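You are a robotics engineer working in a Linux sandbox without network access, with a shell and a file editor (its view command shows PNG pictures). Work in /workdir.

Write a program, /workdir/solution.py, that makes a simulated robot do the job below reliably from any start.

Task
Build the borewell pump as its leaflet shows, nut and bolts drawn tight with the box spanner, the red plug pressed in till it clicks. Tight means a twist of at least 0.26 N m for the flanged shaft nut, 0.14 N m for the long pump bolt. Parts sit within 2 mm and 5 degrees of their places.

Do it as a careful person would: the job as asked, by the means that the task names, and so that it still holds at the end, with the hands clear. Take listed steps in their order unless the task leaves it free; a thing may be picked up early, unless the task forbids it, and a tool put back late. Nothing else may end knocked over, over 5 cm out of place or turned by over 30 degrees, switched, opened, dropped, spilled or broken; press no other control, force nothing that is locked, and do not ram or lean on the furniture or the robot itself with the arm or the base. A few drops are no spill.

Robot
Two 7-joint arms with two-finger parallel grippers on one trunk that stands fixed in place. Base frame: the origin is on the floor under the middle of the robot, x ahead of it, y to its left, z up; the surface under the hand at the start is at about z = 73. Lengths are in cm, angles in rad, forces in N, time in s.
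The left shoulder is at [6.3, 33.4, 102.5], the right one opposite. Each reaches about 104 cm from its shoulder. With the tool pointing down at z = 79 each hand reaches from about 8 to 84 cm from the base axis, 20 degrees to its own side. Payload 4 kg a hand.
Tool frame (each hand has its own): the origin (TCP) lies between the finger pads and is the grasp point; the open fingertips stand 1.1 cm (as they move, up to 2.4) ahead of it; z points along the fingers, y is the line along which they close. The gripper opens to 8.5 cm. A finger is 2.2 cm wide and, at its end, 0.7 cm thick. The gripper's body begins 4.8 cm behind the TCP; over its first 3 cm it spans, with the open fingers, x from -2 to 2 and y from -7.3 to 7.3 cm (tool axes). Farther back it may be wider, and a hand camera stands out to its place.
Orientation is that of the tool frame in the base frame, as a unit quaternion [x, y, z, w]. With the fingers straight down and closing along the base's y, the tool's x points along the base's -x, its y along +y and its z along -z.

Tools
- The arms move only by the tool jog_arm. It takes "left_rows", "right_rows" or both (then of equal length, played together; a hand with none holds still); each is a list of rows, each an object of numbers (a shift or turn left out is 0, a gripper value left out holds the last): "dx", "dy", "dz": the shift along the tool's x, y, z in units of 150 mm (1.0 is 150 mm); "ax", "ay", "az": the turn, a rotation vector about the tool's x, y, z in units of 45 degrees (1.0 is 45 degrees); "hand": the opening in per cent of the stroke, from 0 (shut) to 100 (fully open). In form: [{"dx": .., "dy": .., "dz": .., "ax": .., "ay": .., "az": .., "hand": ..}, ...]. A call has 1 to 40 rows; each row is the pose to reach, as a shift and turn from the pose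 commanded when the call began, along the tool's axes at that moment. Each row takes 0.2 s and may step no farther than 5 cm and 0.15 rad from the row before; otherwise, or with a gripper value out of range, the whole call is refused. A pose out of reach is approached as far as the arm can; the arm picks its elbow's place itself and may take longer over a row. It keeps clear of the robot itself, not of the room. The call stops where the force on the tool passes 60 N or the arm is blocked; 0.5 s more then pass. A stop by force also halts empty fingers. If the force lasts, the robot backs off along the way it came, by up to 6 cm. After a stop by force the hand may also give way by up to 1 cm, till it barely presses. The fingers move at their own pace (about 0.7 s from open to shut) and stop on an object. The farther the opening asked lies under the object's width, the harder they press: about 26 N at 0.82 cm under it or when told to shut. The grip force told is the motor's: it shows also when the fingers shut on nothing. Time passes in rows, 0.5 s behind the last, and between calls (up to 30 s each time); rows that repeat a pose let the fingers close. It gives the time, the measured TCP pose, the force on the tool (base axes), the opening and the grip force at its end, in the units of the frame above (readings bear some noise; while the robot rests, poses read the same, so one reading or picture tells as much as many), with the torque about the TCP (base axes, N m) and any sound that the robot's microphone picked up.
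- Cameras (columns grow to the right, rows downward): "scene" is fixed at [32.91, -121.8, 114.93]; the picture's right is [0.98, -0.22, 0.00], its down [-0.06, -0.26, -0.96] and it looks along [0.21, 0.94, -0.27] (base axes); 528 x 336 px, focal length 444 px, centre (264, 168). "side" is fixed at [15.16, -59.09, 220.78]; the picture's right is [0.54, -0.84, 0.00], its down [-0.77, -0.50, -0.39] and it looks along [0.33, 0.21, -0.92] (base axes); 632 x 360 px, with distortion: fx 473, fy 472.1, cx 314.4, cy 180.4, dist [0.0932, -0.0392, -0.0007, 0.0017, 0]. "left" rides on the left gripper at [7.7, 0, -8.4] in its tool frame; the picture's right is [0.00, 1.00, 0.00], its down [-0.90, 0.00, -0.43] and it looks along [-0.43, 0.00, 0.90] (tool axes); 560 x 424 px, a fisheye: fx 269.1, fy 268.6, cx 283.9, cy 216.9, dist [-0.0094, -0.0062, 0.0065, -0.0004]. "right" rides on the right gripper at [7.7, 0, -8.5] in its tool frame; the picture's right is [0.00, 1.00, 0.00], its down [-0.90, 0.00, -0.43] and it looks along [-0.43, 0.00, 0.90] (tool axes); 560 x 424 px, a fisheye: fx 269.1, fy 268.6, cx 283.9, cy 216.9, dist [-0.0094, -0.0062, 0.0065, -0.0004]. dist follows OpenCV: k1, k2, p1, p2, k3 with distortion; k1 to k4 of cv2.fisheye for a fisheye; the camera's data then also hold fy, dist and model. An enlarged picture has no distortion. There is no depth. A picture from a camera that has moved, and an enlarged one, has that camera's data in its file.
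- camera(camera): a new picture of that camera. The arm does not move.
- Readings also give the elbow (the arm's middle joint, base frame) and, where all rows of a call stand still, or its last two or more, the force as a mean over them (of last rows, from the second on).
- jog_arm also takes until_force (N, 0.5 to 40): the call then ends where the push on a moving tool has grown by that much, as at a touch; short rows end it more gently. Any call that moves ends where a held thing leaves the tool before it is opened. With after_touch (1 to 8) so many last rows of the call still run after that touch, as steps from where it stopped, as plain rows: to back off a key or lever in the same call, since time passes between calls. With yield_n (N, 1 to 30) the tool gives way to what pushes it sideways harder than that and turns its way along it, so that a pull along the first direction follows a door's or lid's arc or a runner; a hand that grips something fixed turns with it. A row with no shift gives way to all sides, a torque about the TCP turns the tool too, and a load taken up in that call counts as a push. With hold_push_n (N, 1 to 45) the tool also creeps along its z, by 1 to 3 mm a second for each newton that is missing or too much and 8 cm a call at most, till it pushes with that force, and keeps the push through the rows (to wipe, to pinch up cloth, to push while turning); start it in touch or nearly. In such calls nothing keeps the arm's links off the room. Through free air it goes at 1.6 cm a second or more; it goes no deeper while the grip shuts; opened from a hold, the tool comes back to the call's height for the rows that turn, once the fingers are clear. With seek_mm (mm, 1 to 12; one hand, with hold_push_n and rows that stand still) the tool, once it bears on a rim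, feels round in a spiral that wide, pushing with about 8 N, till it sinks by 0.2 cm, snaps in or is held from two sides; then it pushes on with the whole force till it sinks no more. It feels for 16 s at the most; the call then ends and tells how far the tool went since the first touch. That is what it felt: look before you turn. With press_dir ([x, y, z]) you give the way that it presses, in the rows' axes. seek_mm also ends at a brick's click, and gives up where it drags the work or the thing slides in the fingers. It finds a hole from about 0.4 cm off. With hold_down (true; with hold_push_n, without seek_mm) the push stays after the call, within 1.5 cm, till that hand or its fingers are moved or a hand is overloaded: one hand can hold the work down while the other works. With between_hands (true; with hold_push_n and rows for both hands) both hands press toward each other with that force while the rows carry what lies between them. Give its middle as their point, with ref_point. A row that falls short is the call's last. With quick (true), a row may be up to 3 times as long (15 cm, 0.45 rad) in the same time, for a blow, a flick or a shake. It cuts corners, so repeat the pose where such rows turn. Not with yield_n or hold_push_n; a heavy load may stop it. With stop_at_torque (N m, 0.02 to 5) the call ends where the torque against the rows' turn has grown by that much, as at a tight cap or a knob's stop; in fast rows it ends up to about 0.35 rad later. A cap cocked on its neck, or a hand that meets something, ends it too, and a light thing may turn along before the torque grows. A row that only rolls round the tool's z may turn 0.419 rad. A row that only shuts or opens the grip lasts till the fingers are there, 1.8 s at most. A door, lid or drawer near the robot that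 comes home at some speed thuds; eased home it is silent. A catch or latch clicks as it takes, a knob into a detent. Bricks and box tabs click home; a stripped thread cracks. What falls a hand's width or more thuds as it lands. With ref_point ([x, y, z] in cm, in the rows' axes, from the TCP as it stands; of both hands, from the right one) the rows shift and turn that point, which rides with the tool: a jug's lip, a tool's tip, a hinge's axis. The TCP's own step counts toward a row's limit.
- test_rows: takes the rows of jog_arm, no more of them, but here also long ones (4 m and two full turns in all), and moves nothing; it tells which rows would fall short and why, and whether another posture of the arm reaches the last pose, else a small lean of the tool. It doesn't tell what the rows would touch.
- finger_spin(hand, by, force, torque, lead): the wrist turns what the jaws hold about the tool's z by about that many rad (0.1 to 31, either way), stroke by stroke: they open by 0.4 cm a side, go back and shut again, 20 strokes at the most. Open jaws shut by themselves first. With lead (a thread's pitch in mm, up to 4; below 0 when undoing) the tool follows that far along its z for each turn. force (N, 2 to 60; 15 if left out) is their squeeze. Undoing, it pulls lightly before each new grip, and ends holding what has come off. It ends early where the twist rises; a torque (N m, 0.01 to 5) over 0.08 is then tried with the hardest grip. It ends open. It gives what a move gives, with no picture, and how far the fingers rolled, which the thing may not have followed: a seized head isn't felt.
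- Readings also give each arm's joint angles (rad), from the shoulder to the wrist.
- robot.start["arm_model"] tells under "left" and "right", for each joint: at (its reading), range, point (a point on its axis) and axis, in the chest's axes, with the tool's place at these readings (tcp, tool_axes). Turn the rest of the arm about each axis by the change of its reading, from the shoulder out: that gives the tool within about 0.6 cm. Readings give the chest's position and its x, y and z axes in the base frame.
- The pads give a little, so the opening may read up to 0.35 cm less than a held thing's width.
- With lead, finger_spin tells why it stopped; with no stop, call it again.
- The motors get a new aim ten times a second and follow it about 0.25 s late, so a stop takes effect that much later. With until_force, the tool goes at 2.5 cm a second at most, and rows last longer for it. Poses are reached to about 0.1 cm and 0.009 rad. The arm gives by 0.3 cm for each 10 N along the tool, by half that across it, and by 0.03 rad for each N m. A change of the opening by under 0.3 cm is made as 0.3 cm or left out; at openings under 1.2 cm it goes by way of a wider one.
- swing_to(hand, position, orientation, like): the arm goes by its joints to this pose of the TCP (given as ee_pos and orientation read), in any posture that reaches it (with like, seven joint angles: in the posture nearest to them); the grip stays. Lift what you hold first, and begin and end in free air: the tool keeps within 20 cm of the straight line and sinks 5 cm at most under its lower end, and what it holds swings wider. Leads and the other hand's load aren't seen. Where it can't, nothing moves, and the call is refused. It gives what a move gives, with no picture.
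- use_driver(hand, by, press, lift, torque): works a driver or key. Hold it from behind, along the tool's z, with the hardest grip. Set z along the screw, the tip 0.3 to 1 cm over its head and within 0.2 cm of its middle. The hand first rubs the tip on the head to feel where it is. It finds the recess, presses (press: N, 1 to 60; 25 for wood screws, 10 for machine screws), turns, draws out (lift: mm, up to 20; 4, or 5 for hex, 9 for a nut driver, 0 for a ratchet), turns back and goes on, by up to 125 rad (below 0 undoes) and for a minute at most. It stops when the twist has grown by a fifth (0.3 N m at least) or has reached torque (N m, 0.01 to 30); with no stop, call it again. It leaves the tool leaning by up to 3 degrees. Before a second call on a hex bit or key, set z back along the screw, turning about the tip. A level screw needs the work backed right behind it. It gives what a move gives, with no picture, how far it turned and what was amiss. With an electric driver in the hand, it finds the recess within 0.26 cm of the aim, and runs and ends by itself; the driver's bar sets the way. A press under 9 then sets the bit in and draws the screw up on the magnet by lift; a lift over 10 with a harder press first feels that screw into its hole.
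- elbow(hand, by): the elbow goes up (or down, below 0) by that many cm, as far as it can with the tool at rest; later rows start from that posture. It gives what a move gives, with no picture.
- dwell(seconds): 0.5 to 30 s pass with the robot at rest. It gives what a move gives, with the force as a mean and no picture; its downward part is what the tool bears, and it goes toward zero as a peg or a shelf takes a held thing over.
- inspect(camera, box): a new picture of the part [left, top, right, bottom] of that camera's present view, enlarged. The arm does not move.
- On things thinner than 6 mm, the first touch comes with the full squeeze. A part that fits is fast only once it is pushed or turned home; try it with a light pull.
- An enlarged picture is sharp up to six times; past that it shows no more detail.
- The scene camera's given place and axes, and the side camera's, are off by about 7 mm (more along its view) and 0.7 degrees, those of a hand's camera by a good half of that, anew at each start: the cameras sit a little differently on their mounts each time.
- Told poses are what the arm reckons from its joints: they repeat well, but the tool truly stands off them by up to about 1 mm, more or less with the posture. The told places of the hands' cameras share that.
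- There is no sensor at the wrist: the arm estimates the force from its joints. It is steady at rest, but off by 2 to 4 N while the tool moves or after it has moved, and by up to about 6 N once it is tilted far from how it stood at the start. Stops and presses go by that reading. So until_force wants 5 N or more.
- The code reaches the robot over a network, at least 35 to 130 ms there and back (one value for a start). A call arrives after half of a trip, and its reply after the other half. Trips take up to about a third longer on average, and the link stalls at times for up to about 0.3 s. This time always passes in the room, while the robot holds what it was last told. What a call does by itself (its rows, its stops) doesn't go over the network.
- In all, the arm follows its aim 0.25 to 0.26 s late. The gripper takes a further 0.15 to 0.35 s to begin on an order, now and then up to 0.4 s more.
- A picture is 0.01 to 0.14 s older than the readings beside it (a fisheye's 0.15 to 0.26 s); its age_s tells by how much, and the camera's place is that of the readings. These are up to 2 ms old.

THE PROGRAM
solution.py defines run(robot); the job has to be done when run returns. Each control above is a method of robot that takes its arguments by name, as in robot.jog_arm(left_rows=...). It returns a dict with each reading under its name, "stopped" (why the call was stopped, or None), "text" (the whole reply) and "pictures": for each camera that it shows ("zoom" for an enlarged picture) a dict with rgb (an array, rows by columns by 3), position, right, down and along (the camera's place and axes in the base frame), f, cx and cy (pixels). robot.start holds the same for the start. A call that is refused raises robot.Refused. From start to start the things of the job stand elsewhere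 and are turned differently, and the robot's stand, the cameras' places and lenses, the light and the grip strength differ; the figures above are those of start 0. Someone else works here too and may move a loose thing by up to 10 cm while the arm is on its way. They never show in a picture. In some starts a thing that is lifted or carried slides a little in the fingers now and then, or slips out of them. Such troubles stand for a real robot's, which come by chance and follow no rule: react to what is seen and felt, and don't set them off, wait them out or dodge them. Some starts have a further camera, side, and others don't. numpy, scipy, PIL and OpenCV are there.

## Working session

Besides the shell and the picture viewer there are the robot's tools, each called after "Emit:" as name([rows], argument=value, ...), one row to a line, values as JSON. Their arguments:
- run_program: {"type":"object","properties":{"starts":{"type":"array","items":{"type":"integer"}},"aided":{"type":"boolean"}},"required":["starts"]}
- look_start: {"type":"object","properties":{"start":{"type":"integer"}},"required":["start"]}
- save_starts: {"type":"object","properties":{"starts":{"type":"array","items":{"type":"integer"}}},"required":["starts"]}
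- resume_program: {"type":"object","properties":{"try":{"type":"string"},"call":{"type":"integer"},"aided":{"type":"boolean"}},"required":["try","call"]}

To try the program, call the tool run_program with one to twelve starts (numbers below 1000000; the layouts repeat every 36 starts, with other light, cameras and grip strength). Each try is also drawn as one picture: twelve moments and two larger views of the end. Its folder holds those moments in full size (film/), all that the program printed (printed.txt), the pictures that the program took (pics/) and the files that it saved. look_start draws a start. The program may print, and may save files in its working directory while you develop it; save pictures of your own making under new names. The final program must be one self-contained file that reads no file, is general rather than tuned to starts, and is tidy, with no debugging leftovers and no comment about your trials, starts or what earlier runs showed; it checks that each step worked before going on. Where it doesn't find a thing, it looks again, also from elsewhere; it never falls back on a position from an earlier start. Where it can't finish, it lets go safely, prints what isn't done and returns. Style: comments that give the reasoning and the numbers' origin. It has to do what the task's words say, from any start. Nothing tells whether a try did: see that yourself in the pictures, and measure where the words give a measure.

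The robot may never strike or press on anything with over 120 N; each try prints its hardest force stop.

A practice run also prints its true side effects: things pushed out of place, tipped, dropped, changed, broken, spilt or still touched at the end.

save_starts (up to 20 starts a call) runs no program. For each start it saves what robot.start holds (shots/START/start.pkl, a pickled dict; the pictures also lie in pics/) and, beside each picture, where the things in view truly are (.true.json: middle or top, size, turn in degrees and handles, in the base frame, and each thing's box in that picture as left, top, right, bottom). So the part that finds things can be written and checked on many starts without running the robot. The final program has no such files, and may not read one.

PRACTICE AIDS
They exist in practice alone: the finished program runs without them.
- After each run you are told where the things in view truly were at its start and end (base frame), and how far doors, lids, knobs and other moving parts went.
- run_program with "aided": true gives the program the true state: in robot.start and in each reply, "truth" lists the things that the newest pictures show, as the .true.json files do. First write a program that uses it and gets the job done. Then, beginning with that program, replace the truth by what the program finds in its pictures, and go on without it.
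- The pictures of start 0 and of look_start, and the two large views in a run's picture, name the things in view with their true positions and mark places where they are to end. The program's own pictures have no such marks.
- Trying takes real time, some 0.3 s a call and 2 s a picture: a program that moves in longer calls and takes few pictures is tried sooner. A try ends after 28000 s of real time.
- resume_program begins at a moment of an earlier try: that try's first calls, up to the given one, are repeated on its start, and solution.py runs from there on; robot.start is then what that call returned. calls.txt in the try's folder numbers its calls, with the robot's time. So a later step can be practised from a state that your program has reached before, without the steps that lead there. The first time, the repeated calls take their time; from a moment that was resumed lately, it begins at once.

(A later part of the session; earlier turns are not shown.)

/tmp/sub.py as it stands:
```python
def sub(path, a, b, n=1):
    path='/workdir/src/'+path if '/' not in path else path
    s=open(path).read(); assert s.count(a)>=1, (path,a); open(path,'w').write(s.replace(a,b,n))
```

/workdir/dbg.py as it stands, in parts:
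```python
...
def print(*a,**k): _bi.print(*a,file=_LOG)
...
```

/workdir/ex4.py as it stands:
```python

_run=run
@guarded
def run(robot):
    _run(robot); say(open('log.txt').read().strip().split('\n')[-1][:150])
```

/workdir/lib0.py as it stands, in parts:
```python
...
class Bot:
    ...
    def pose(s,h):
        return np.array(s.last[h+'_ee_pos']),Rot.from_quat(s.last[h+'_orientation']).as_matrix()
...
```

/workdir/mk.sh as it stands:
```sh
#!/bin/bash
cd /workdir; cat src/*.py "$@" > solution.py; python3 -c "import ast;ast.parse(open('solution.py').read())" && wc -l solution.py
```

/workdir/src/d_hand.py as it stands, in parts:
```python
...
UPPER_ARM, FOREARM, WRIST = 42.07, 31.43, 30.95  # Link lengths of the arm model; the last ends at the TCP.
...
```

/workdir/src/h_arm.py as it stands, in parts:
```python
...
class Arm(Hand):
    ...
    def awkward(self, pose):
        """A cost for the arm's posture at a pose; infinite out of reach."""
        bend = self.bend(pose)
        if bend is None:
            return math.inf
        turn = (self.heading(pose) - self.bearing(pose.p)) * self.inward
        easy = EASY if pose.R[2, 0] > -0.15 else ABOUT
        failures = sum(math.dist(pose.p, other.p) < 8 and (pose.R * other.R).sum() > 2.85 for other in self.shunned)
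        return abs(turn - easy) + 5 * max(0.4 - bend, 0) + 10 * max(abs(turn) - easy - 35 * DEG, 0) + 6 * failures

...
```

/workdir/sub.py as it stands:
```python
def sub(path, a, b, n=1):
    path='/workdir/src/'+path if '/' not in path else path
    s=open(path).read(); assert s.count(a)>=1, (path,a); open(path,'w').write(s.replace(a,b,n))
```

```bash
cd /workdir; cat src/i_fitter.py; cat src/j_build.py
```

```text
# ---------------------------------------------------------------- taking the parts

LEANS = (30, 35, 40, 45, 50)  # Leaning so, the hand's body passes the shaft while a part goes down it.
BOLT_LEANS = (-20, -25, -30, -35, -40)  # Leaning so, the camera sees past the fingers to a long thing's tip.
# A part that has landed on a rim is tried again so far aside: along the line of sight, then across it.
ASIDE = ((0, 0, 0), (0, 0, 0), (0.12, 0, 0), (-0.12, 0, 0), (0, 0.12, 0), (0, -0.12, 0))
STUCK = 30  # The cost of a push that ends where no hand can take the part; one that does costs under 20.


def measure_load(views, kind, pose, heading):
    """Finds how a load sits in the fingers: it may have slid down between the pads, or swung
    about them. Gives its pose in the room, or None if it does not show."""
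    shape, axes, pivot = TUBE if kind is SPANNER else kind.shape, about_z(heading), pose.R[:, 2] * (kind.floor + 0.7)
    shift, span = ([0.2, 0.05, 0.3], 2.2) if kind in LONG else ([0.4, 0.1, 0.3], 0.7)
    spread = leeway(shift, [2, 5, 5 if kind.period else 0], axes, pivot)
    swings = range(-7, 8) if kind is BOLT else (-3, 0, 3)
    if kind is NUT:  # Too little of it shows to tell so much; but held by two flats, it stays as it was taken.
        spread, swings = leeway([0.06, 0.06, 0.3], [1, 1.5, 5], axes, pivot), (0,)
    # A slide runs nearly along the line of sight and changes little in the picture, so it has to prove itself.
    slid = [locate(views[0], shape, [pose.moved(-down * UP)], reach, spread)
            for down in (1.05, 0.7, 0.35, 0, -0.35) for reach in (0.3, span)]
    pose = max(slid, key=lambda fit: fit.score - 0.1 * abs(fit.pose.p[2] - pose.p[2])).pose
    if kind is HEAD:  # Held by its round neck, it may have turned.
        pose = locate(views[0], shape, kind.turnings(pose, 12), 0.2, spread, 3).pose
    # A swing shows only in a few edges, so the first fit is tried against swung ones.
    swung = [pose.turned(spin(axes[:, 1] * swing * DEG), pose.p + pivot) for swing in swings]
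    if kind is BOLT:  # The sharper picture tells the tip from the other end of the thread.
        tip = leeway(0.01, [2, 5, 0], axes, pivot)
        swung = [locate(views[-1], shape, swung, 0.2, tip, 6).pose]
    fit = refine(views, shape, locate(views[0], shape, swung, 0.3 * (kind is not BOLT), spread, 3).pose, spread, 0.06)
    return fit.pose if fit.score > SEEN else None


class Fitter(Finder):
    """Takes the parts, after pushing them free or standing them up where that is needed."""

    def open_spots(self, thing, avoid=None):
        """Places in easy reach, those first that are farthest from all things and from the table's edge."""
        others = [block for other in self.room.things if other is not thing for block in other.blocks]
        spots = [np.r_[(self.hand.shoulder + distance * level(bearing * DEG))[:2], self.room.table]
                 for distance in range(36, 61, 4) for bearing in range(-40, 60, 6)]
        spots = [spot for spot in spots if avoid is None or math.dist(spot, avoid) > 20]
        return sorted(spots, key=lambda spot: 0.1 * np.linalg.norm(spot - thing.middle) - min(
            self.room.inside(spot) - 3, 9, *[outside(pose.inv()(spot), bulk) for pose, bulk in others]))[:12]

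    def ways_out(self, thing):
        """The straight shifts along the table that are open to a part, each with a cost; that is
        under STUCK for those that end where a hand can take it."""
        kind, room, ways = thing.kind, self.room, []
        maps, points = [room.heights(margin, -0.6, thing) for margin in (0.25, 0.7)], grasp_skin(kind.width)
        for heading in np.arange(0, 360, 10) * DEG:
            ends = []
            for length in range(3, 20, 2):
                end = Thing(kind, Pose(np.r_[thing.middle[:2], room.table] + length * level(heading)))
                if room.shortfall(maps[0], end.pose(outline(kind.bulk, -0.4))) > 0 or room.inside(end.pose.p) < 4:
                    break
                grasps = [(arm, grasp_at(end, arm.bearing(end.pose.p) + turn * DEG * arm.inward, 45 * DEG))
                          for arm in (self.left, self.hand) for turn in range(-20, 61, 10)]
                count = sum(room.shortfall(tops, arm.body(grasp, points)) <= 0 for arm, grasp in grasps
                            if arm.awkward(grasp.moved(HOVER * UP)) < math.inf for tops in maps)
                # Where no single shift will do, the next best is one out of the rack's lee.
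                lee = max(10 - outside(self.rack.inv()(end.pose.p), RACK.bulk), 0)
                ends.append((length + (-3 * min(count, 5) if count else STUCK + 4 * lee), length))
            ways += [(cost, length * level(heading)) for cost, length in sorted(ends)[:2]]
        return sorted(ways, key=lambda way: way[0])

    def plan_push(self, thing, ways):
        """The arm, first pose and shift of a push along one of these ways, or None."""
        room, starts = self.room, list(pushes(thing.kind))
        maps = (0, room.heights(0.7, -0.6, thing)), (15, room.heights(0.25, -0.6, thing, brush=0.45))
        tries = [(cost + extra, shift, tops) for cost, shift in ways for extra, tops in maps]
        for _, shift, tops in sorted(tries, key=lambda way: way[0]):
            foot = Pose([*thing.middle[:2], room.table], about_z(math.atan2(shift[1], shift[0])))
            shift = shift + RUN_UP * unit(shift)
            for start, arm in itertools.product(starts, (self.left, self.hand)):
                if arm.can_push(foot @ start, (foot @ start).moved(shift), tops):
                    print('   push', arm.side, thing.kind.name, thing.pose.p, shift, (foot @ start).R[:, 2], tops is maps[0][1], '%.0f' % _)  # DBG
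                    return arm, foot @ start, shift
        return None

    def fish(self, thing, ways):
        """Draws a part out of a corner that no hand gets into, with a bolt's tip in its bore.
        The bolt goes back into the rack."""
        hand, kind = self.hand, thing.kind
        for _, shift in ways:
            far = max(thing.pose, thing.pose.moved(shift), key=lambda end: math.dist(end.p, hand.shoulder))
            if any(hand.plan_grasp(bolt, BOLT_LEANS, far) for bolt in self.spare(BOLT)):
                break
        else:
            thing.misses += 1
            return
        print('   fish', kind.name, thing.pose.p, shift)  # DBG
        self.fetch(BOLT, BOLT_LEANS, far)
        over = hand.delivery(hand.load.pose, far, 0).moved(thing.pose.p - far.p + (kind.height + 0.8) * UP)
        thing.pose = self.insert(thing.pose, over, (kind.shape, thing.pose), 0.35)
        start = hand.pose
        hand.ease(start.moved(shift), 0.5, until_force=10)
        thing.pose, thing.begun = thing.pose.moved(hand.pose.p - start.p), True
        home = max((self.rack @ hole for hole in BOLT_HOLES),
                   key=lambda hole: min((math.dist(hole.p, bolt.pose.p) for bolt in self.spare(BOLT)), default=0))
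        self.insert(home, hand.delivery(hand.load.pose, home.moved(4.8 * UP), 0), (BOLT_HOLE, home), 0.3)
        hand.let_go(home, loose=True, perched=True)

    @contextlib.contextmanager
    def using(self, arm):
        """The left arm comes in only while the right one keeps to its own side."""
        if arm is self.left:
            self.hand.retire()
            arm.swing(arm.posture(arm.berth))
        try:
            yield arm
        finally:
            if arm is self.left:
                arm.retire()

    def bring_out(self, thing):
        """Gets a thing a step nearer to standing upright in the open, with either arm. If neither
        can take it, the parts around it are cleared away; failing that it is pushed or drawn out."""
        crowd = [other for other in self.room.things if other.loose and not other.perched and other is not thing
                 and other.kind not in LONG and math.dist(other.middle, thing.middle) < 16]
        for part, arm in itertools.product([thing, *crowd], (self.hand, self.left)):
            if part is not thing and arm is self.hand and not self.study(part):
                return self.room.things.remove(part)
            plan = arm.plan_turn(part, self.open_spots(part, thing.middle if part is not thing else None))
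            if plan:
                with self.using(arm):
                    return arm.turn(part, *plan)
        ways, bored = self.ways_out(thing), thing.kind in BORED and not thing.tipped
        plan = self.plan_push(thing, [way for way in ways if way[0] < STUCK or not bored])
        if plan:
            with self.using(plan[0]) as arm:
                arm.push(thing, *plan[1:])
        elif bored:
            self.fish(thing, ways)
        else:
            thing.misses += 1

    def confirm(self, thing, grasp):
        """Takes a close look at a thing, first from over its grasp; False if it is not there."""
        hand, kind, score = self.hand, thing.kind, 0
        if grasp:
            hand.travel(grasp.moved(HOVER * UP), kind.width + GAPE)
            score = self.examine(thing)
        if kind in LONG and (score > SEEN or thing.perched and not thing.misses and not thing.begun):
            return True  # Left in the rack it can hardly be missed, so the jaws get one try anyway.
        return (score > SURE and kind not in self.room.dropped) or self.study(thing)

    def handle(self, thing, leans, target):
        """Takes a thing so that it can be fitted, or else turns or pushes it toward that."""
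        hand, kind = self.hand, thing.kind
        if not thing.tipped:
            grasp, width = hand.plan_grasp(thing, leans, target), kind.width
        else:
            ways = ((grasp, width) for grasp, width, _ in (hand.tiltings(thing, [0]) if kind is BOLT else [])
                    if hand.can_carry(thing, grasp, width, hand.delivery(grasp.inv() @ thing.pose, target, 0)))
            grasp, width = next(ways, (None, 0))
        if grasp:
            hand.take(thing, grasp, width)
        elif kind is BOLT and not thing.tipped:
            thing.misses += 1  # A bolt that stands can be neither turned nor pushed.
        else:
            self.bring_out(thing)

    def fetch(self, kind, leans, target):
        """Finds a part of this kind and takes hold of it."""
        hand, refuted, tours = self.hand, [], self.tours
        for _ in range(20):
            spare = sorted(self.spare(kind), key=lambda thing: np.linalg.norm(thing.pose.p - hand.shoulder))
            spare = [thing for thing in spare if thing.begun] or spare
            if not spare:
                if self.tours > tours + 6:  # By now it has been sought twice from all places.
                    break
                self.take_stock(Survey(self.tour(), self.room), refuted)
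                if refuted and not self.spare(kind):  # With no other place left, a given-up one gets a second look.
                    refuted.sort(key=lambda thing: -thing.misses)  # Those first where the jaws have been tried.
                    refuted[0].misses = 0
                    self.room.things.append(refuted.pop(0))
                continue
            # Those that are hard to get at are left till last; by then there is more room.
            plans = ((thing, hand.plan_grasp(thing, leans, target)) for thing in spare if not thing.tipped)
            thing, grasp = next((plan for plan in plans if plan[1]), (spare[0], None))
            try:
                if thing.misses < 3 and self.confirm(thing, grasp):
                    self.handle(thing, leans, target)
                else:
                    self.room.things.remove(thing)
                    refuted.append(thing)
                    self.take_stock(Survey(self.tour(), self.room), refuted)
            except Blocked:
                if hand.load:
                    raise
            if hand.load:
                hand.shunned.clear()
                return
        raise Trouble(f'the {kind.name} could not be found and taken')

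    # ------------------------------------------------------------ measuring in the hand

    def sight(self, over, shape, guesses):
        """Holds the load just short of the tool pose `over`, and measures it and a mark of the
        given shape in one picture, so that the camera's own errors drop out. Gives the mark's
        pose; its turn is measured too if there are several guesses at that."""
        hand, kind = self.hand, self.hand.load.kind
        for aside in (0, 1.5, -1.5):  # If the load does not show, it is tried against another background.
            back = about_z(hand.heading(over)) @ [max(kind.radius, 1) + 1.2, aside, 0]
            hand.travel(over.moved(-back))
            held = meant = hand.pose @ hand.load.pose
            if kind in LONG:  # One picture for its whole length, and a sharper one for its tip and the mark.
                views = [hand.look([held.p, held([0, 0, kind.floor])], 2.0),
                         hand.look([held.p + back - 2.4 * UP, held.p + back, held([0, 0, 1.5])], 1.5)]
            else:
                views = [hand.look(held([0, 0, kind.height / 4]) + 0.3 * back, max(kind.bulk[:2]) + kind.radius + 2.5)]
            held = measure_load(views, kind, held, hand.heading(hand.pose))
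            if held:
                break
        else:
            if kind not in LONG:  # It may have swung far round; on the table it can be studied and taken anew.
                self.room.dropped.add(kind)
                hand.set_down(hand.delivery(hand.load.pose, Pose(self.open_spots(hand.taken)[0]), 0))
            raise Trouble(f'the {kind.name} does not show in the fingers')
        hand.load.pose = hand.pose.inv() @ held
        sunk = meant(kind.points)[:, 2].min() - held(kind.points)[:, 2].min()
        if sunk > 0.2:  # It is raised by as much as it has slid, or it would graze the work on its way across.
            hand.ease(hand.pose.moved(sunk * UP))
        views[-1].screen = kind.shape, held
        spread = leeway([0.1, 0.1, 0.06], [0, 0, 5 * (len(guesses) > 1)])
        return locate(views[-1], shape, guesses, 0.4, spread, len(guesses)).pose

    def insert(self, place, over, mark, drop, trust=1.0):
        """Lowers the load from the tool pose `over` to `drop` above its place. It is aimed by a
        `mark`, a shape and its pose; of the sideways shift that the camera finds for that, the
        share `trust` is followed. Gives the place as the camera has it."""
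        hand, kind, (shape, pose) = self.hand, self.hand.load.kind, mark
        threaded, above = kind in (NUT, BOLT), over @ hand.load.pose
        period = 0 if threaded else kind.period
        for attempt, aside in enumerate(ASIDE):
            seen = self.sight(over, shape, [pose]) @ pose.inv() @ place
            if attempt != 1:
                seen = seen.moved((1 - trust) * (place.p - seen.p) * [1, 1, 0])
            goal = hand.upright(seen.moved(drop * UP + about_z(hand.heading(hand.pose)) @ aside), period)
            short = hand.lower(goal, 8 if threaded else 10)
< truncated lines 244-278 >
...ravel(hand.aimed(middle + 17 * UP - 10 * level(heading), heading, 30 * DEG))
        view = hand.look(middle, max(kind.bulk[:2]) + max(kind.radius, 2.5) + 1.5)
        view.screen = kind.shape, place
        pump = locate(view, self.pump, [self.base], 0.3, leeway(0.1, 0)).pose
        view.screen = self.pump, pump
        guesses = [pose.moved(pump.p - self.base.p + high * UP)
                   for high in (0.8, 0, 0.4) for pose in kind.turnings(place, 12 * (kind is HEAD))]
        fit = locate(view, kind.shape, guesses, 0.1, leeway([0.05, 0.05, 0.2], [1.5, 1.5, 3 if kind.period else 0]), 4)
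        return Fit(fit.pose.moved(self.base.p - pump.p), fit.score)

    def seated(self, thing, felt=True):
        """Whether a part sits in its place; if not, it is marked to be taken again. If the hand
        has `felt` it go down, only two pictures that agree can overrule that."""
        fits = []
        for turn in (EASY, 100 * DEG):
            fits.append(self.check(thing, turn))
            off = fits[-1].pose.beyond(thing.pose)
            # The head's lugs have to stand over those of the base, for the bolts to find their threads.
            askew = fits[-1].pose.tilt > 4 * DEG or (thing.kind is HEAD and abs(off[5]) > 2 * DEG)
            if fits[-1].score > SEEN and off[2] < 0.3 and not askew:
                return True
        if felt and min(fit.score for fit in fits) < SEEN:
            return True
        thing.pose = max(fits, key=lambda fit: fit.score).pose
        thing.loose = thing.perched = thing.begun = True
        return False

    def bring(self, kind, place, leans):
        """Fetches a part, and gives the tool pose that holds it over its place, just clear of the pump."""
        hand, above = self.hand, Pose([*place.p[:2], self.base.p[2] + self.top + 0.8], place.R)
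        if hand.load is None:
            self.fetch(kind, leans, above)
        return hand.delivery(hand.load.pose, above, 0 if kind in (NUT, BOLT) else kind.period)

    def fitted(self, thing):
        seat = thing.pose.p[2] - self.base.p[2]
        self.wanted.remove(thing.kind)
        self.pump.stacked(thing.kind.shape, seat)
        self.top = max(self.top, seat + thing.kind.height)
        self.parts[thing.kind] = thing

    def stack(self, kind, seat, drop=0.1, on=None):
        """Fits a part whose underside belongs `seat` over the table; it is let go `drop` above
        that. It is aimed by the whole pump, or by the one part that it goes `on`."""
        hand, place = self.hand, self.base @ Pose([0, 0, seat])
        for _ in range(3):
            try:
                over = self.bring(kind, place, LEANS)
                # A washer from the table is held from above, so the hand cannot take it so far down the shaft.
                high = drop + 2.5 * (kind is WASHER and not hand.taken.perched)
                if on:
                    self.insert(place, over, (on.shape, self.parts[on].pose), high)
                else:  # The casing parts have play on each other; following them only part way keeps them straight.
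                    self.insert(place, over, (self.pump, self.base), high, trust=0.6)
                if kind is IMPELLER:  # It has 5 degrees of play on the shaft, and the nut will drag it clockwise.
                    hand.ease(hand.pose.turned(about_z(2.5 * DEG), (hand.pose @ hand.load.pose).p))
                thing, felt = hand.let_go(place), True
            except Slipped:
                if math.dist(hand.pose.p[:2], place.p[:2]) > 6:
                    raise
                thing, felt = hand.taken, False  # It has fallen over the pump, and maybe into its place.
                thing.pose, thing.loose = place, False
            if self.seated(thing, felt):
                self.fitted(thing)
                return
        raise Trouble(f'the {kind.name} does not sit in its place')

    def run_down(self, thing):
        """Turns the nut or bolt between the jaws down its thread, of 1 mm pitch, till it is snug."""
        hand, start, turns = self.hand, self.hand.pose.p, 0
        for _ in range(6):
            reply = hand.read(self.robot.finger_spin(hand=hand.side, by=31, lead=1.0, torque=0.05))
            turns += reply['fingers rolled'] / (2 * math.pi)
            hand.pose = hand.measured
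            print('   z', hand.pose.p)  # DBG
            if hand.said('twist'):
                return
            if hand.width < 1.5:
                hand.grip(1.7)
            if turns < 0.1 and 'nothing' in reply['text']:  # The jaws find none; it has to be sought and set anew.
                thing.loose = thing.begun = True
                self.room.dropped.add(thing.kind)
                raise Slipped(f'the {thing.kind.name} does not stay on its thread')
            # The wrist creeps up from stroke to stroke, so it is set back onto the head; that has 6 mm to go in all.
            hand.move(Pose(start - min(0.1 * turns, 0.6) * UP, hand.pose.R), 0.3, until_force=8)
        raise Trouble('the thread does not take')

    def fit_nut(self):
        """Sets the nut on the shaft's end and runs it down."""
        if NUT not in self.parts or self.parts[NUT].loose:
            place = self.base @ Pose([0, 0, 13.8])
            self.insert(place, self.bring(NUT, place, (0,)), (SLEEVE.shape, self.parts[SLEEVE].pose), 0.6)
            self.hand.load, self.parts[NUT] = None, Thing(NUT, place)  # From here on the thread holds it.
            self.room.things.append(self.parts[NUT])
        self.run_down(self.parts[NUT])
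        self.fitted(self.parts[NUT])

    def fit_bolt(self, side):
        """Puts a bolt through the head's lug on this side, where it comes to stand on its thread.
        Then takes its head from straight above, by two flats, and runs it down."""
        hand, lug = self.hand, self.parts[HEAD].pose @ Pose([0, side * LUG, 0])
        place = lug @ Pose([0, 0, 2.6 - SHANK])
        if side not in self.bolts or self.bolts[side].loose:
            over = self.bring(BOLT, place, BOLT_LEANS)
            # A bolt from the table is held by its shank, so it has to be let go higher up.
            seen = self.insert(place, over, (EYE, lug), 0.95 if hand.taken.perched else 3.85)
            self.bolts[side] = hand.let_go(Pose(seen.p + 0.65 * UP, about_z((hand.pose @ hand.load.pose).yaw)))
        bolt = self.bolts[side]
        hand.shift(3 * UP)
        for _ in range(2):  # The first look may call for a turn of the hand; then it looks again.
            point = bolt.pose([0, 0, SHANK + 0.2 + fingertip(1.0)])
            grasps = (Pose(point, hand_axes(bolt.pose.yaw + k * BOLT.period, 0)) for k in range(6))
            grasp = min(grasps, key=hand.awkward)
            hand.move(grasp.moved(2 * UP))
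            self.examine(bolt)
        hand.move(grasp, 0.3, until_force=8)
        self.run_down(bolt)
        bolt.pose = place
        self.wanted.remove(BOLT)

    def take_spanner(self):
        if self.hand.load is None:
            self.fetch(SPANNER, BOLT_LEANS[:3], self.base @ Pose([0, 0, self.top + 0.8]))

    def put_spanner_back(self):
        """Its hole leaves 1 mm of play and has no chamfer. So the tube is tilted, its low edge is
        dipped in and drawn against the wall, and then it is righted."""
        hand = self.hand
        self.take_spanner()
        home = self.rack @ Pose([0, -4.6, 0.4])
        # The tip's way, as shift ahead, height and tilt; the hole's mouth is 4 cm up.
        dip = (-0.15, 4.7, 10), (-0.15, 4.0, 10), (0.12, 3.95, 10), (0.05, 3.6, 10), (0, 3.2, 0)
        for _ in range(3):
            seen = self.sight(hand.delivery(hand.load.pose, home.moved(4.8 * UP), math.pi), HOLSTER, [home])
            goal = hand.upright(seen, math.pi)
            out = level(hand.heading(goal))
            way = [goal.moved(z * UP).turned(spin(np.cross(UP, out) * tilt * DEG), seen.p + z * UP).moved(x * out)
                   for x, z, tilt in dip]
            hand.ease(way[0], 1.0)
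            hand.carry([pose for a, b in zip(way, way[1:]) for pose in hand.glide(a, b, 0.15, 0.03)], until_force=14)
            for aside in ASIDE[1:]:  # The socket can catch once more 1.2 cm in; then it is tried a little aside.
                if hand.lower(goal.moved(0.15 * UP + about_z(hand.heading(goal)) @ aside)) < 0.3:
                    hand.let_go(home, loose=True, perched=True)
                    return
                hand.ease(hand.pose.moved(0.4 * UP))
        raise Trouble('the spanner does not go back into the rack')

    def engage(self, thing):
        """Sets the spanner's socket on a hexagon head; False if it rides on top of it."""
        hand, kind = self.hand, thing.kind
        flats = Pose([0, 0, 0], about_z(30 * DEG))  # The socket's flats face along the handle.
        for _ in range(2):  # The first look may call for a turn of the hand; then it looks again.
            above = Pose([*thing.pose.p[:2], self.base.p[2] + self.top + 0.7], thing.pose.R) @ flats
            over = hand.delivery(hand.load.pose, above, kind.period)
            seen = self.sight(over, kind.shape, kind.turnings(thing.pose, 30))
            turn, thing.pose = wrap(seen.yaw - thing.pose.yaw, kind.period), Pose(thing.pose.p, seen.R)
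            if abs(turn) < 8 * DEG:
                break
        # The tip's place is least sure along the line of sight; earlier touches tell how far it is off.
        ray = hand.pose.R @ (hand.load.pose.p - hand.mount.p)
        seen = seen.moved(-self.tip_error * ray / ray[2])
        start = hand.upright(seen.moved((kind.height + 0.2) * UP) @ flats, kind.period)
        hand.lower(start)
        # Rocked to and fro under a light push, it slides down its chamfer from 2 mm off.
        hand.carry([start.turned(about_z(8 * DEG * math.sin(i * math.pi / 4)), seen.p) for i in range(21)],
                   hold_push_n=7, press_dir=(-UP @ start.R).tolist())
        sunk = start.p[2] - hand.pose.p[2] - 0.2 - 0.12  # The arm gives 1.2 mm under that push.
        print('   sunk %.2f' % sunk)  # DBG
        depth = (0.76 if kind is NUT else 0.66) * (sunk > 0.33)  # The hexagon's height over the flange.
        self.tip_error = np.clip(self.tip_error + 0.8 * (sunk - depth), -0.4, 0.4)
        hand.ease(hand.pose.moved((0.25 if sunk > 0.33 else 1.5) * UP))
        return sunk > 0.33

    def wrench(self, torque):
        """One stroke of the spanner, in short steps; True once the twist is there. The torque
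        reading is off by up to 0.2 N m, so the twist also has to pry the jaws apart a little,
        which takes about 0.45 N m."""
        hand = self.hand
        start, axis, idle, width = hand.pose, (hand.pose @ hand.load.pose).p, hand.torque[2], hand.width
        turn, tight = 0, False
        while not tight and turn < 95 and hand.bend(start.turned(about_z(-(turn + 7) * DEG), axis)):
            turn += 7
            hand.ease(start.turned(about_z(-turn * DEG), axis))
            twist, spread = hand.torque[2] - idle, hand.width - width
            print('    turn', turn, 'twist %.2f (%.2f) spread %.2f' % (twist, hand.torque[2], spread))  # DBG
            tight = (twist > torque and spread > 0.04) or (twist > torque / 2 and spread > 0.25)
        # Turned back into the middle of its 13 degrees of play, the socket comes off freely.
        hand.ease(start.turned(about_z(-(turn - (11 if tight else 8)) * DEG), axis))
        hand.ease(hand.pose.moved(1.5 * UP))
        hand.ease(start.moved(1.5 * UP))
        return tight

    def tighten(self, thing, torque):
        self.take_spanner()
        for _ in range(10):
            if self.engage(thing) and self.wrench(torque):
                return
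        raise Trouble(f'the {thing.kind.name} does not come tight')

    def press_plug(self):
        hand, place = self.hand, self.parts[PLUG].pose
        finger = Pose(place([0, 0, PLUG.height + fingertip(0) + 1.0]), hand_axes(hand.bearing(place.p) + EASY, 0))
        hand.travel(finger, 0)
        for force in (15, 32):
            hand.move(finger.moved(-2.5 * UP), 0.1, until_force=force)
            clicked = hand.said('snap') or hand.said('click')
            print('   press', force, hand.measured.p[2] - finger.p[2] + 1, hand.force)  # DBG
            hand.move(finger, 0.5)
            if clicked:
                return
        raise Trouble('the plug does not click')

    def steps(self):
        """The leaflet's steps. Seats are heights over the table, summed from the parts' outlines."""
        steps = [('raise the arms', self.start), ('look round', self.set_up),
                 ('thrust washer', lambda: self.stack(WASHER, 4.2, 1.4))]
        for i in range(4):
            steps += [(f'impeller {i + 1}', lambda i=i: self.stack(IMPELLER, 4.6 + 2 * i, 0.35)),
                      (f'bowl {i + 1}', lambda i=i: self.stack(BOWL, 4.5 + 2 * i))]
        return steps + [
            ('sleeve', lambda: self.stack(SLEEVE, 12.6, 0.3)),
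            ('shaft nut', self.fit_nut),
            ('tighten the nut', lambda: self.tighten(self.parts[NUT], 0.65)),
            ('spanner back after the nut', self.put_spanner_back),
            ('valve body', lambda: self.stack(VALVE, 12.5)),
            ('poppet', lambda: self.stack(POPPET, 15.2)),
            ('discharge head', lambda: self.stack(HEAD, 15.9)),
            ('first bolt', lambda: self.fit_bolt(1)),
            ('second bolt', lambda: self.fit_bolt(-1)),
            ('tighten the first bolt', lambda: self.tighten(self.bolts[1], 0.45)),
            ('tighten the second bolt', lambda: self.tighten(self.bolts[-1], 0.45)),
            ('spanner back after the bolts', self.put_spanner_back),
            ('plug', lambda: self.stack(PLUG, 19.6, 0.2, HEAD)),
            ('press the plug', self.press_plug)]

    def build(self, steps):
        """Works through the steps and strikes off each that is done. One that goes wrong is begun
        again with new pictures; a slip counts less than other trouble, since it comes by chance."""
        setbacks = 0
        while steps:
            try:
                steps[0][1]()
            except self.mishaps as mishap:
                print('SLIP' if isinstance(mishap, Slipped) else 'AGAIN ' + _tb.format_exc()[-600:], mishap, self.hand.pose.p)  # DBG
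                self.hand.look()  # DBG
                setbacks += 1 if isinstance(mishap, Slipped) else 2
                if setbacks > 5:
                    raise
            else:
                mark(self, steps[0][0])  # DBG
                setbacks = 0
                steps.pop(0)

    def withdraw(self):
        """Leaves the hand empty and clear of the work."""
        hand = self.hand
        for _ in range(2):  # If the load is lost on the way, the hand still has to go.
            try:
                if hand.load and hand.load.kind is SPANNER:
                    self.put_spanner_back()
                return hand.retire()
            except self.mishaps as mishap:
                print(f'While the hand was being taken clear: {mishap}.')
```

```bash
cd /workdir; cat > t30.py <<'E'
import glob,numpy as np
from scipy.spatial.transform import Rotation as Ro
rows=[]
for f in sorted(glob.glob('runs/0[5-7]*/joints.txt')):
    best={}
    for l in open(f):
        w=l.split()
        if len(w)<21: continue
        v=np.array(w[4:],float); p,q,j,e=v[:3],v[3:7],v[7:14],v[14:17]
        wr=p-30.95*Ro.from_quat(q).as_matrix()[:,2]; s=-1 if w[1]=='left' else 1
        b=np.degrees(np.arctan2(wr[1]+33.4*s,wr[0]-6.3))*s
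        if w[1] not in best or b>best[w[1]][0]: best[w[1]]=(b,wr.round(0),j[0],e.round(0),w[0])
    for k,v in best.items(): rows.append((k,f.split('/')[1],*v))
for side in('right','left'):
    for r in sorted([r for r in rows if r[0]==side],key=lambda r:-r[2])[:12]: print(r[0],r[1],'%.0f'%r[2],*r[3:])
E
python3 t30.py
```

```text
right 066_start52 113 [ -5.  -8. 105.] 2.473 [-16. -15. 134.] 1059
right 074_start85 89 [ 7. 23. 96.] 1.649 [  4.   5. 121.] 489
right 074_start17 89 [ 8. 23. 94.] 1.59 [  6.   6. 119.] 409
right 073_start76 79 [ 17.  24. 111.] 1.389 [ 12.  -1. 129.] 811
right 058_start14 79 [ 17.  22. 111.] 1.599 [  6.  -1. 130.] 418
right 057_start3 77 [ 20.  28. 111.] 1.096 [ 23.  -1. 124.] 1170
right 057_start17 76 [ 23.  30. 111.] 1.377 [ 14.   3. 123.] 586
right 074_start76 75 [ 16.   4. 111.] 1.309 [ 12. -12. 138.] 470
right 070_start81 73 [ 26.  29. 105.] 1.049 [ 26.   1. 118.] 302
right 059_start9 72 [ 26.  29. 105.] 1.009 [ 28.  -0. 118.] 261
right 063_start47 68 [ 30.  26. 100.] 1.59 [  6.   9. 110.] 899
right 073_start39 67 [27. 16. 99.] 1.777 [ -2.   8. 109.] 430
left 073_start76 58 [ 39. -20.  90.] 0.693 [ 39.   7. 107.] 741
left 055_start1 53 [ 42. -15. 105.] 1.138 [ 22.   0. 124.] 536
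left 058_start18 32 [ 60.  -0. 102.] 0.532 [ 39.  14. 120.] 497
left 070_start81 25 [ 67.   5. 100.] 0.283 [ 45.  22. 115.] 346
left 066_start59 23 [ 63.   9. 103.] 0.199 [ 43.  26. 120.] 333
left 070_start88 22 [ 59.  13. 105.] 0.178 [ 41.  27. 126.] 252
left 066_start52 21 [ 59.  13. 105.] 0.182 [ 41.  27. 126.] 379
left 069_start52 21 [ 59.  13. 106.] 0.176 [ 40.  28. 126.] 397
left 061_start16 21 [ 59.  13. 105.] 0.185 [ 40.  27. 126.] 372
left 059_start16 21 [ 59.  13. 106.] 0.148 [ 41.  28. 126.] 251
left 072_start108 20 [ 66.  11. 100.] 0.157 [ 45.  27. 117.] 291
left 069_start72 20 [66. 11. 98.] 0.161 [ 46.  27. 116.] 367
```

```bash
cd /workdir; cp -r src src_old12; python3 - <<'E'
from sub import sub
sub('h_arm.py','''        """A cost for the arm's posture at a pose; infinite out of reach."""
        bend = self.bend(pose)
        if bend is None:
''','''        """A cost for the arm's posture at a pose; infinite out of reach, or where the wrist would
        come up against the other shoulder."""
        bend = self.bend(pose)
        if bend is None or math.dist(pose.p - WRIST * pose.R[:, 2], self.shoulder * [1, -1, 1]) < 18:
''')
E
./mk.sh dbg.py ex4.py
```

```text
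2369 solution.py
```

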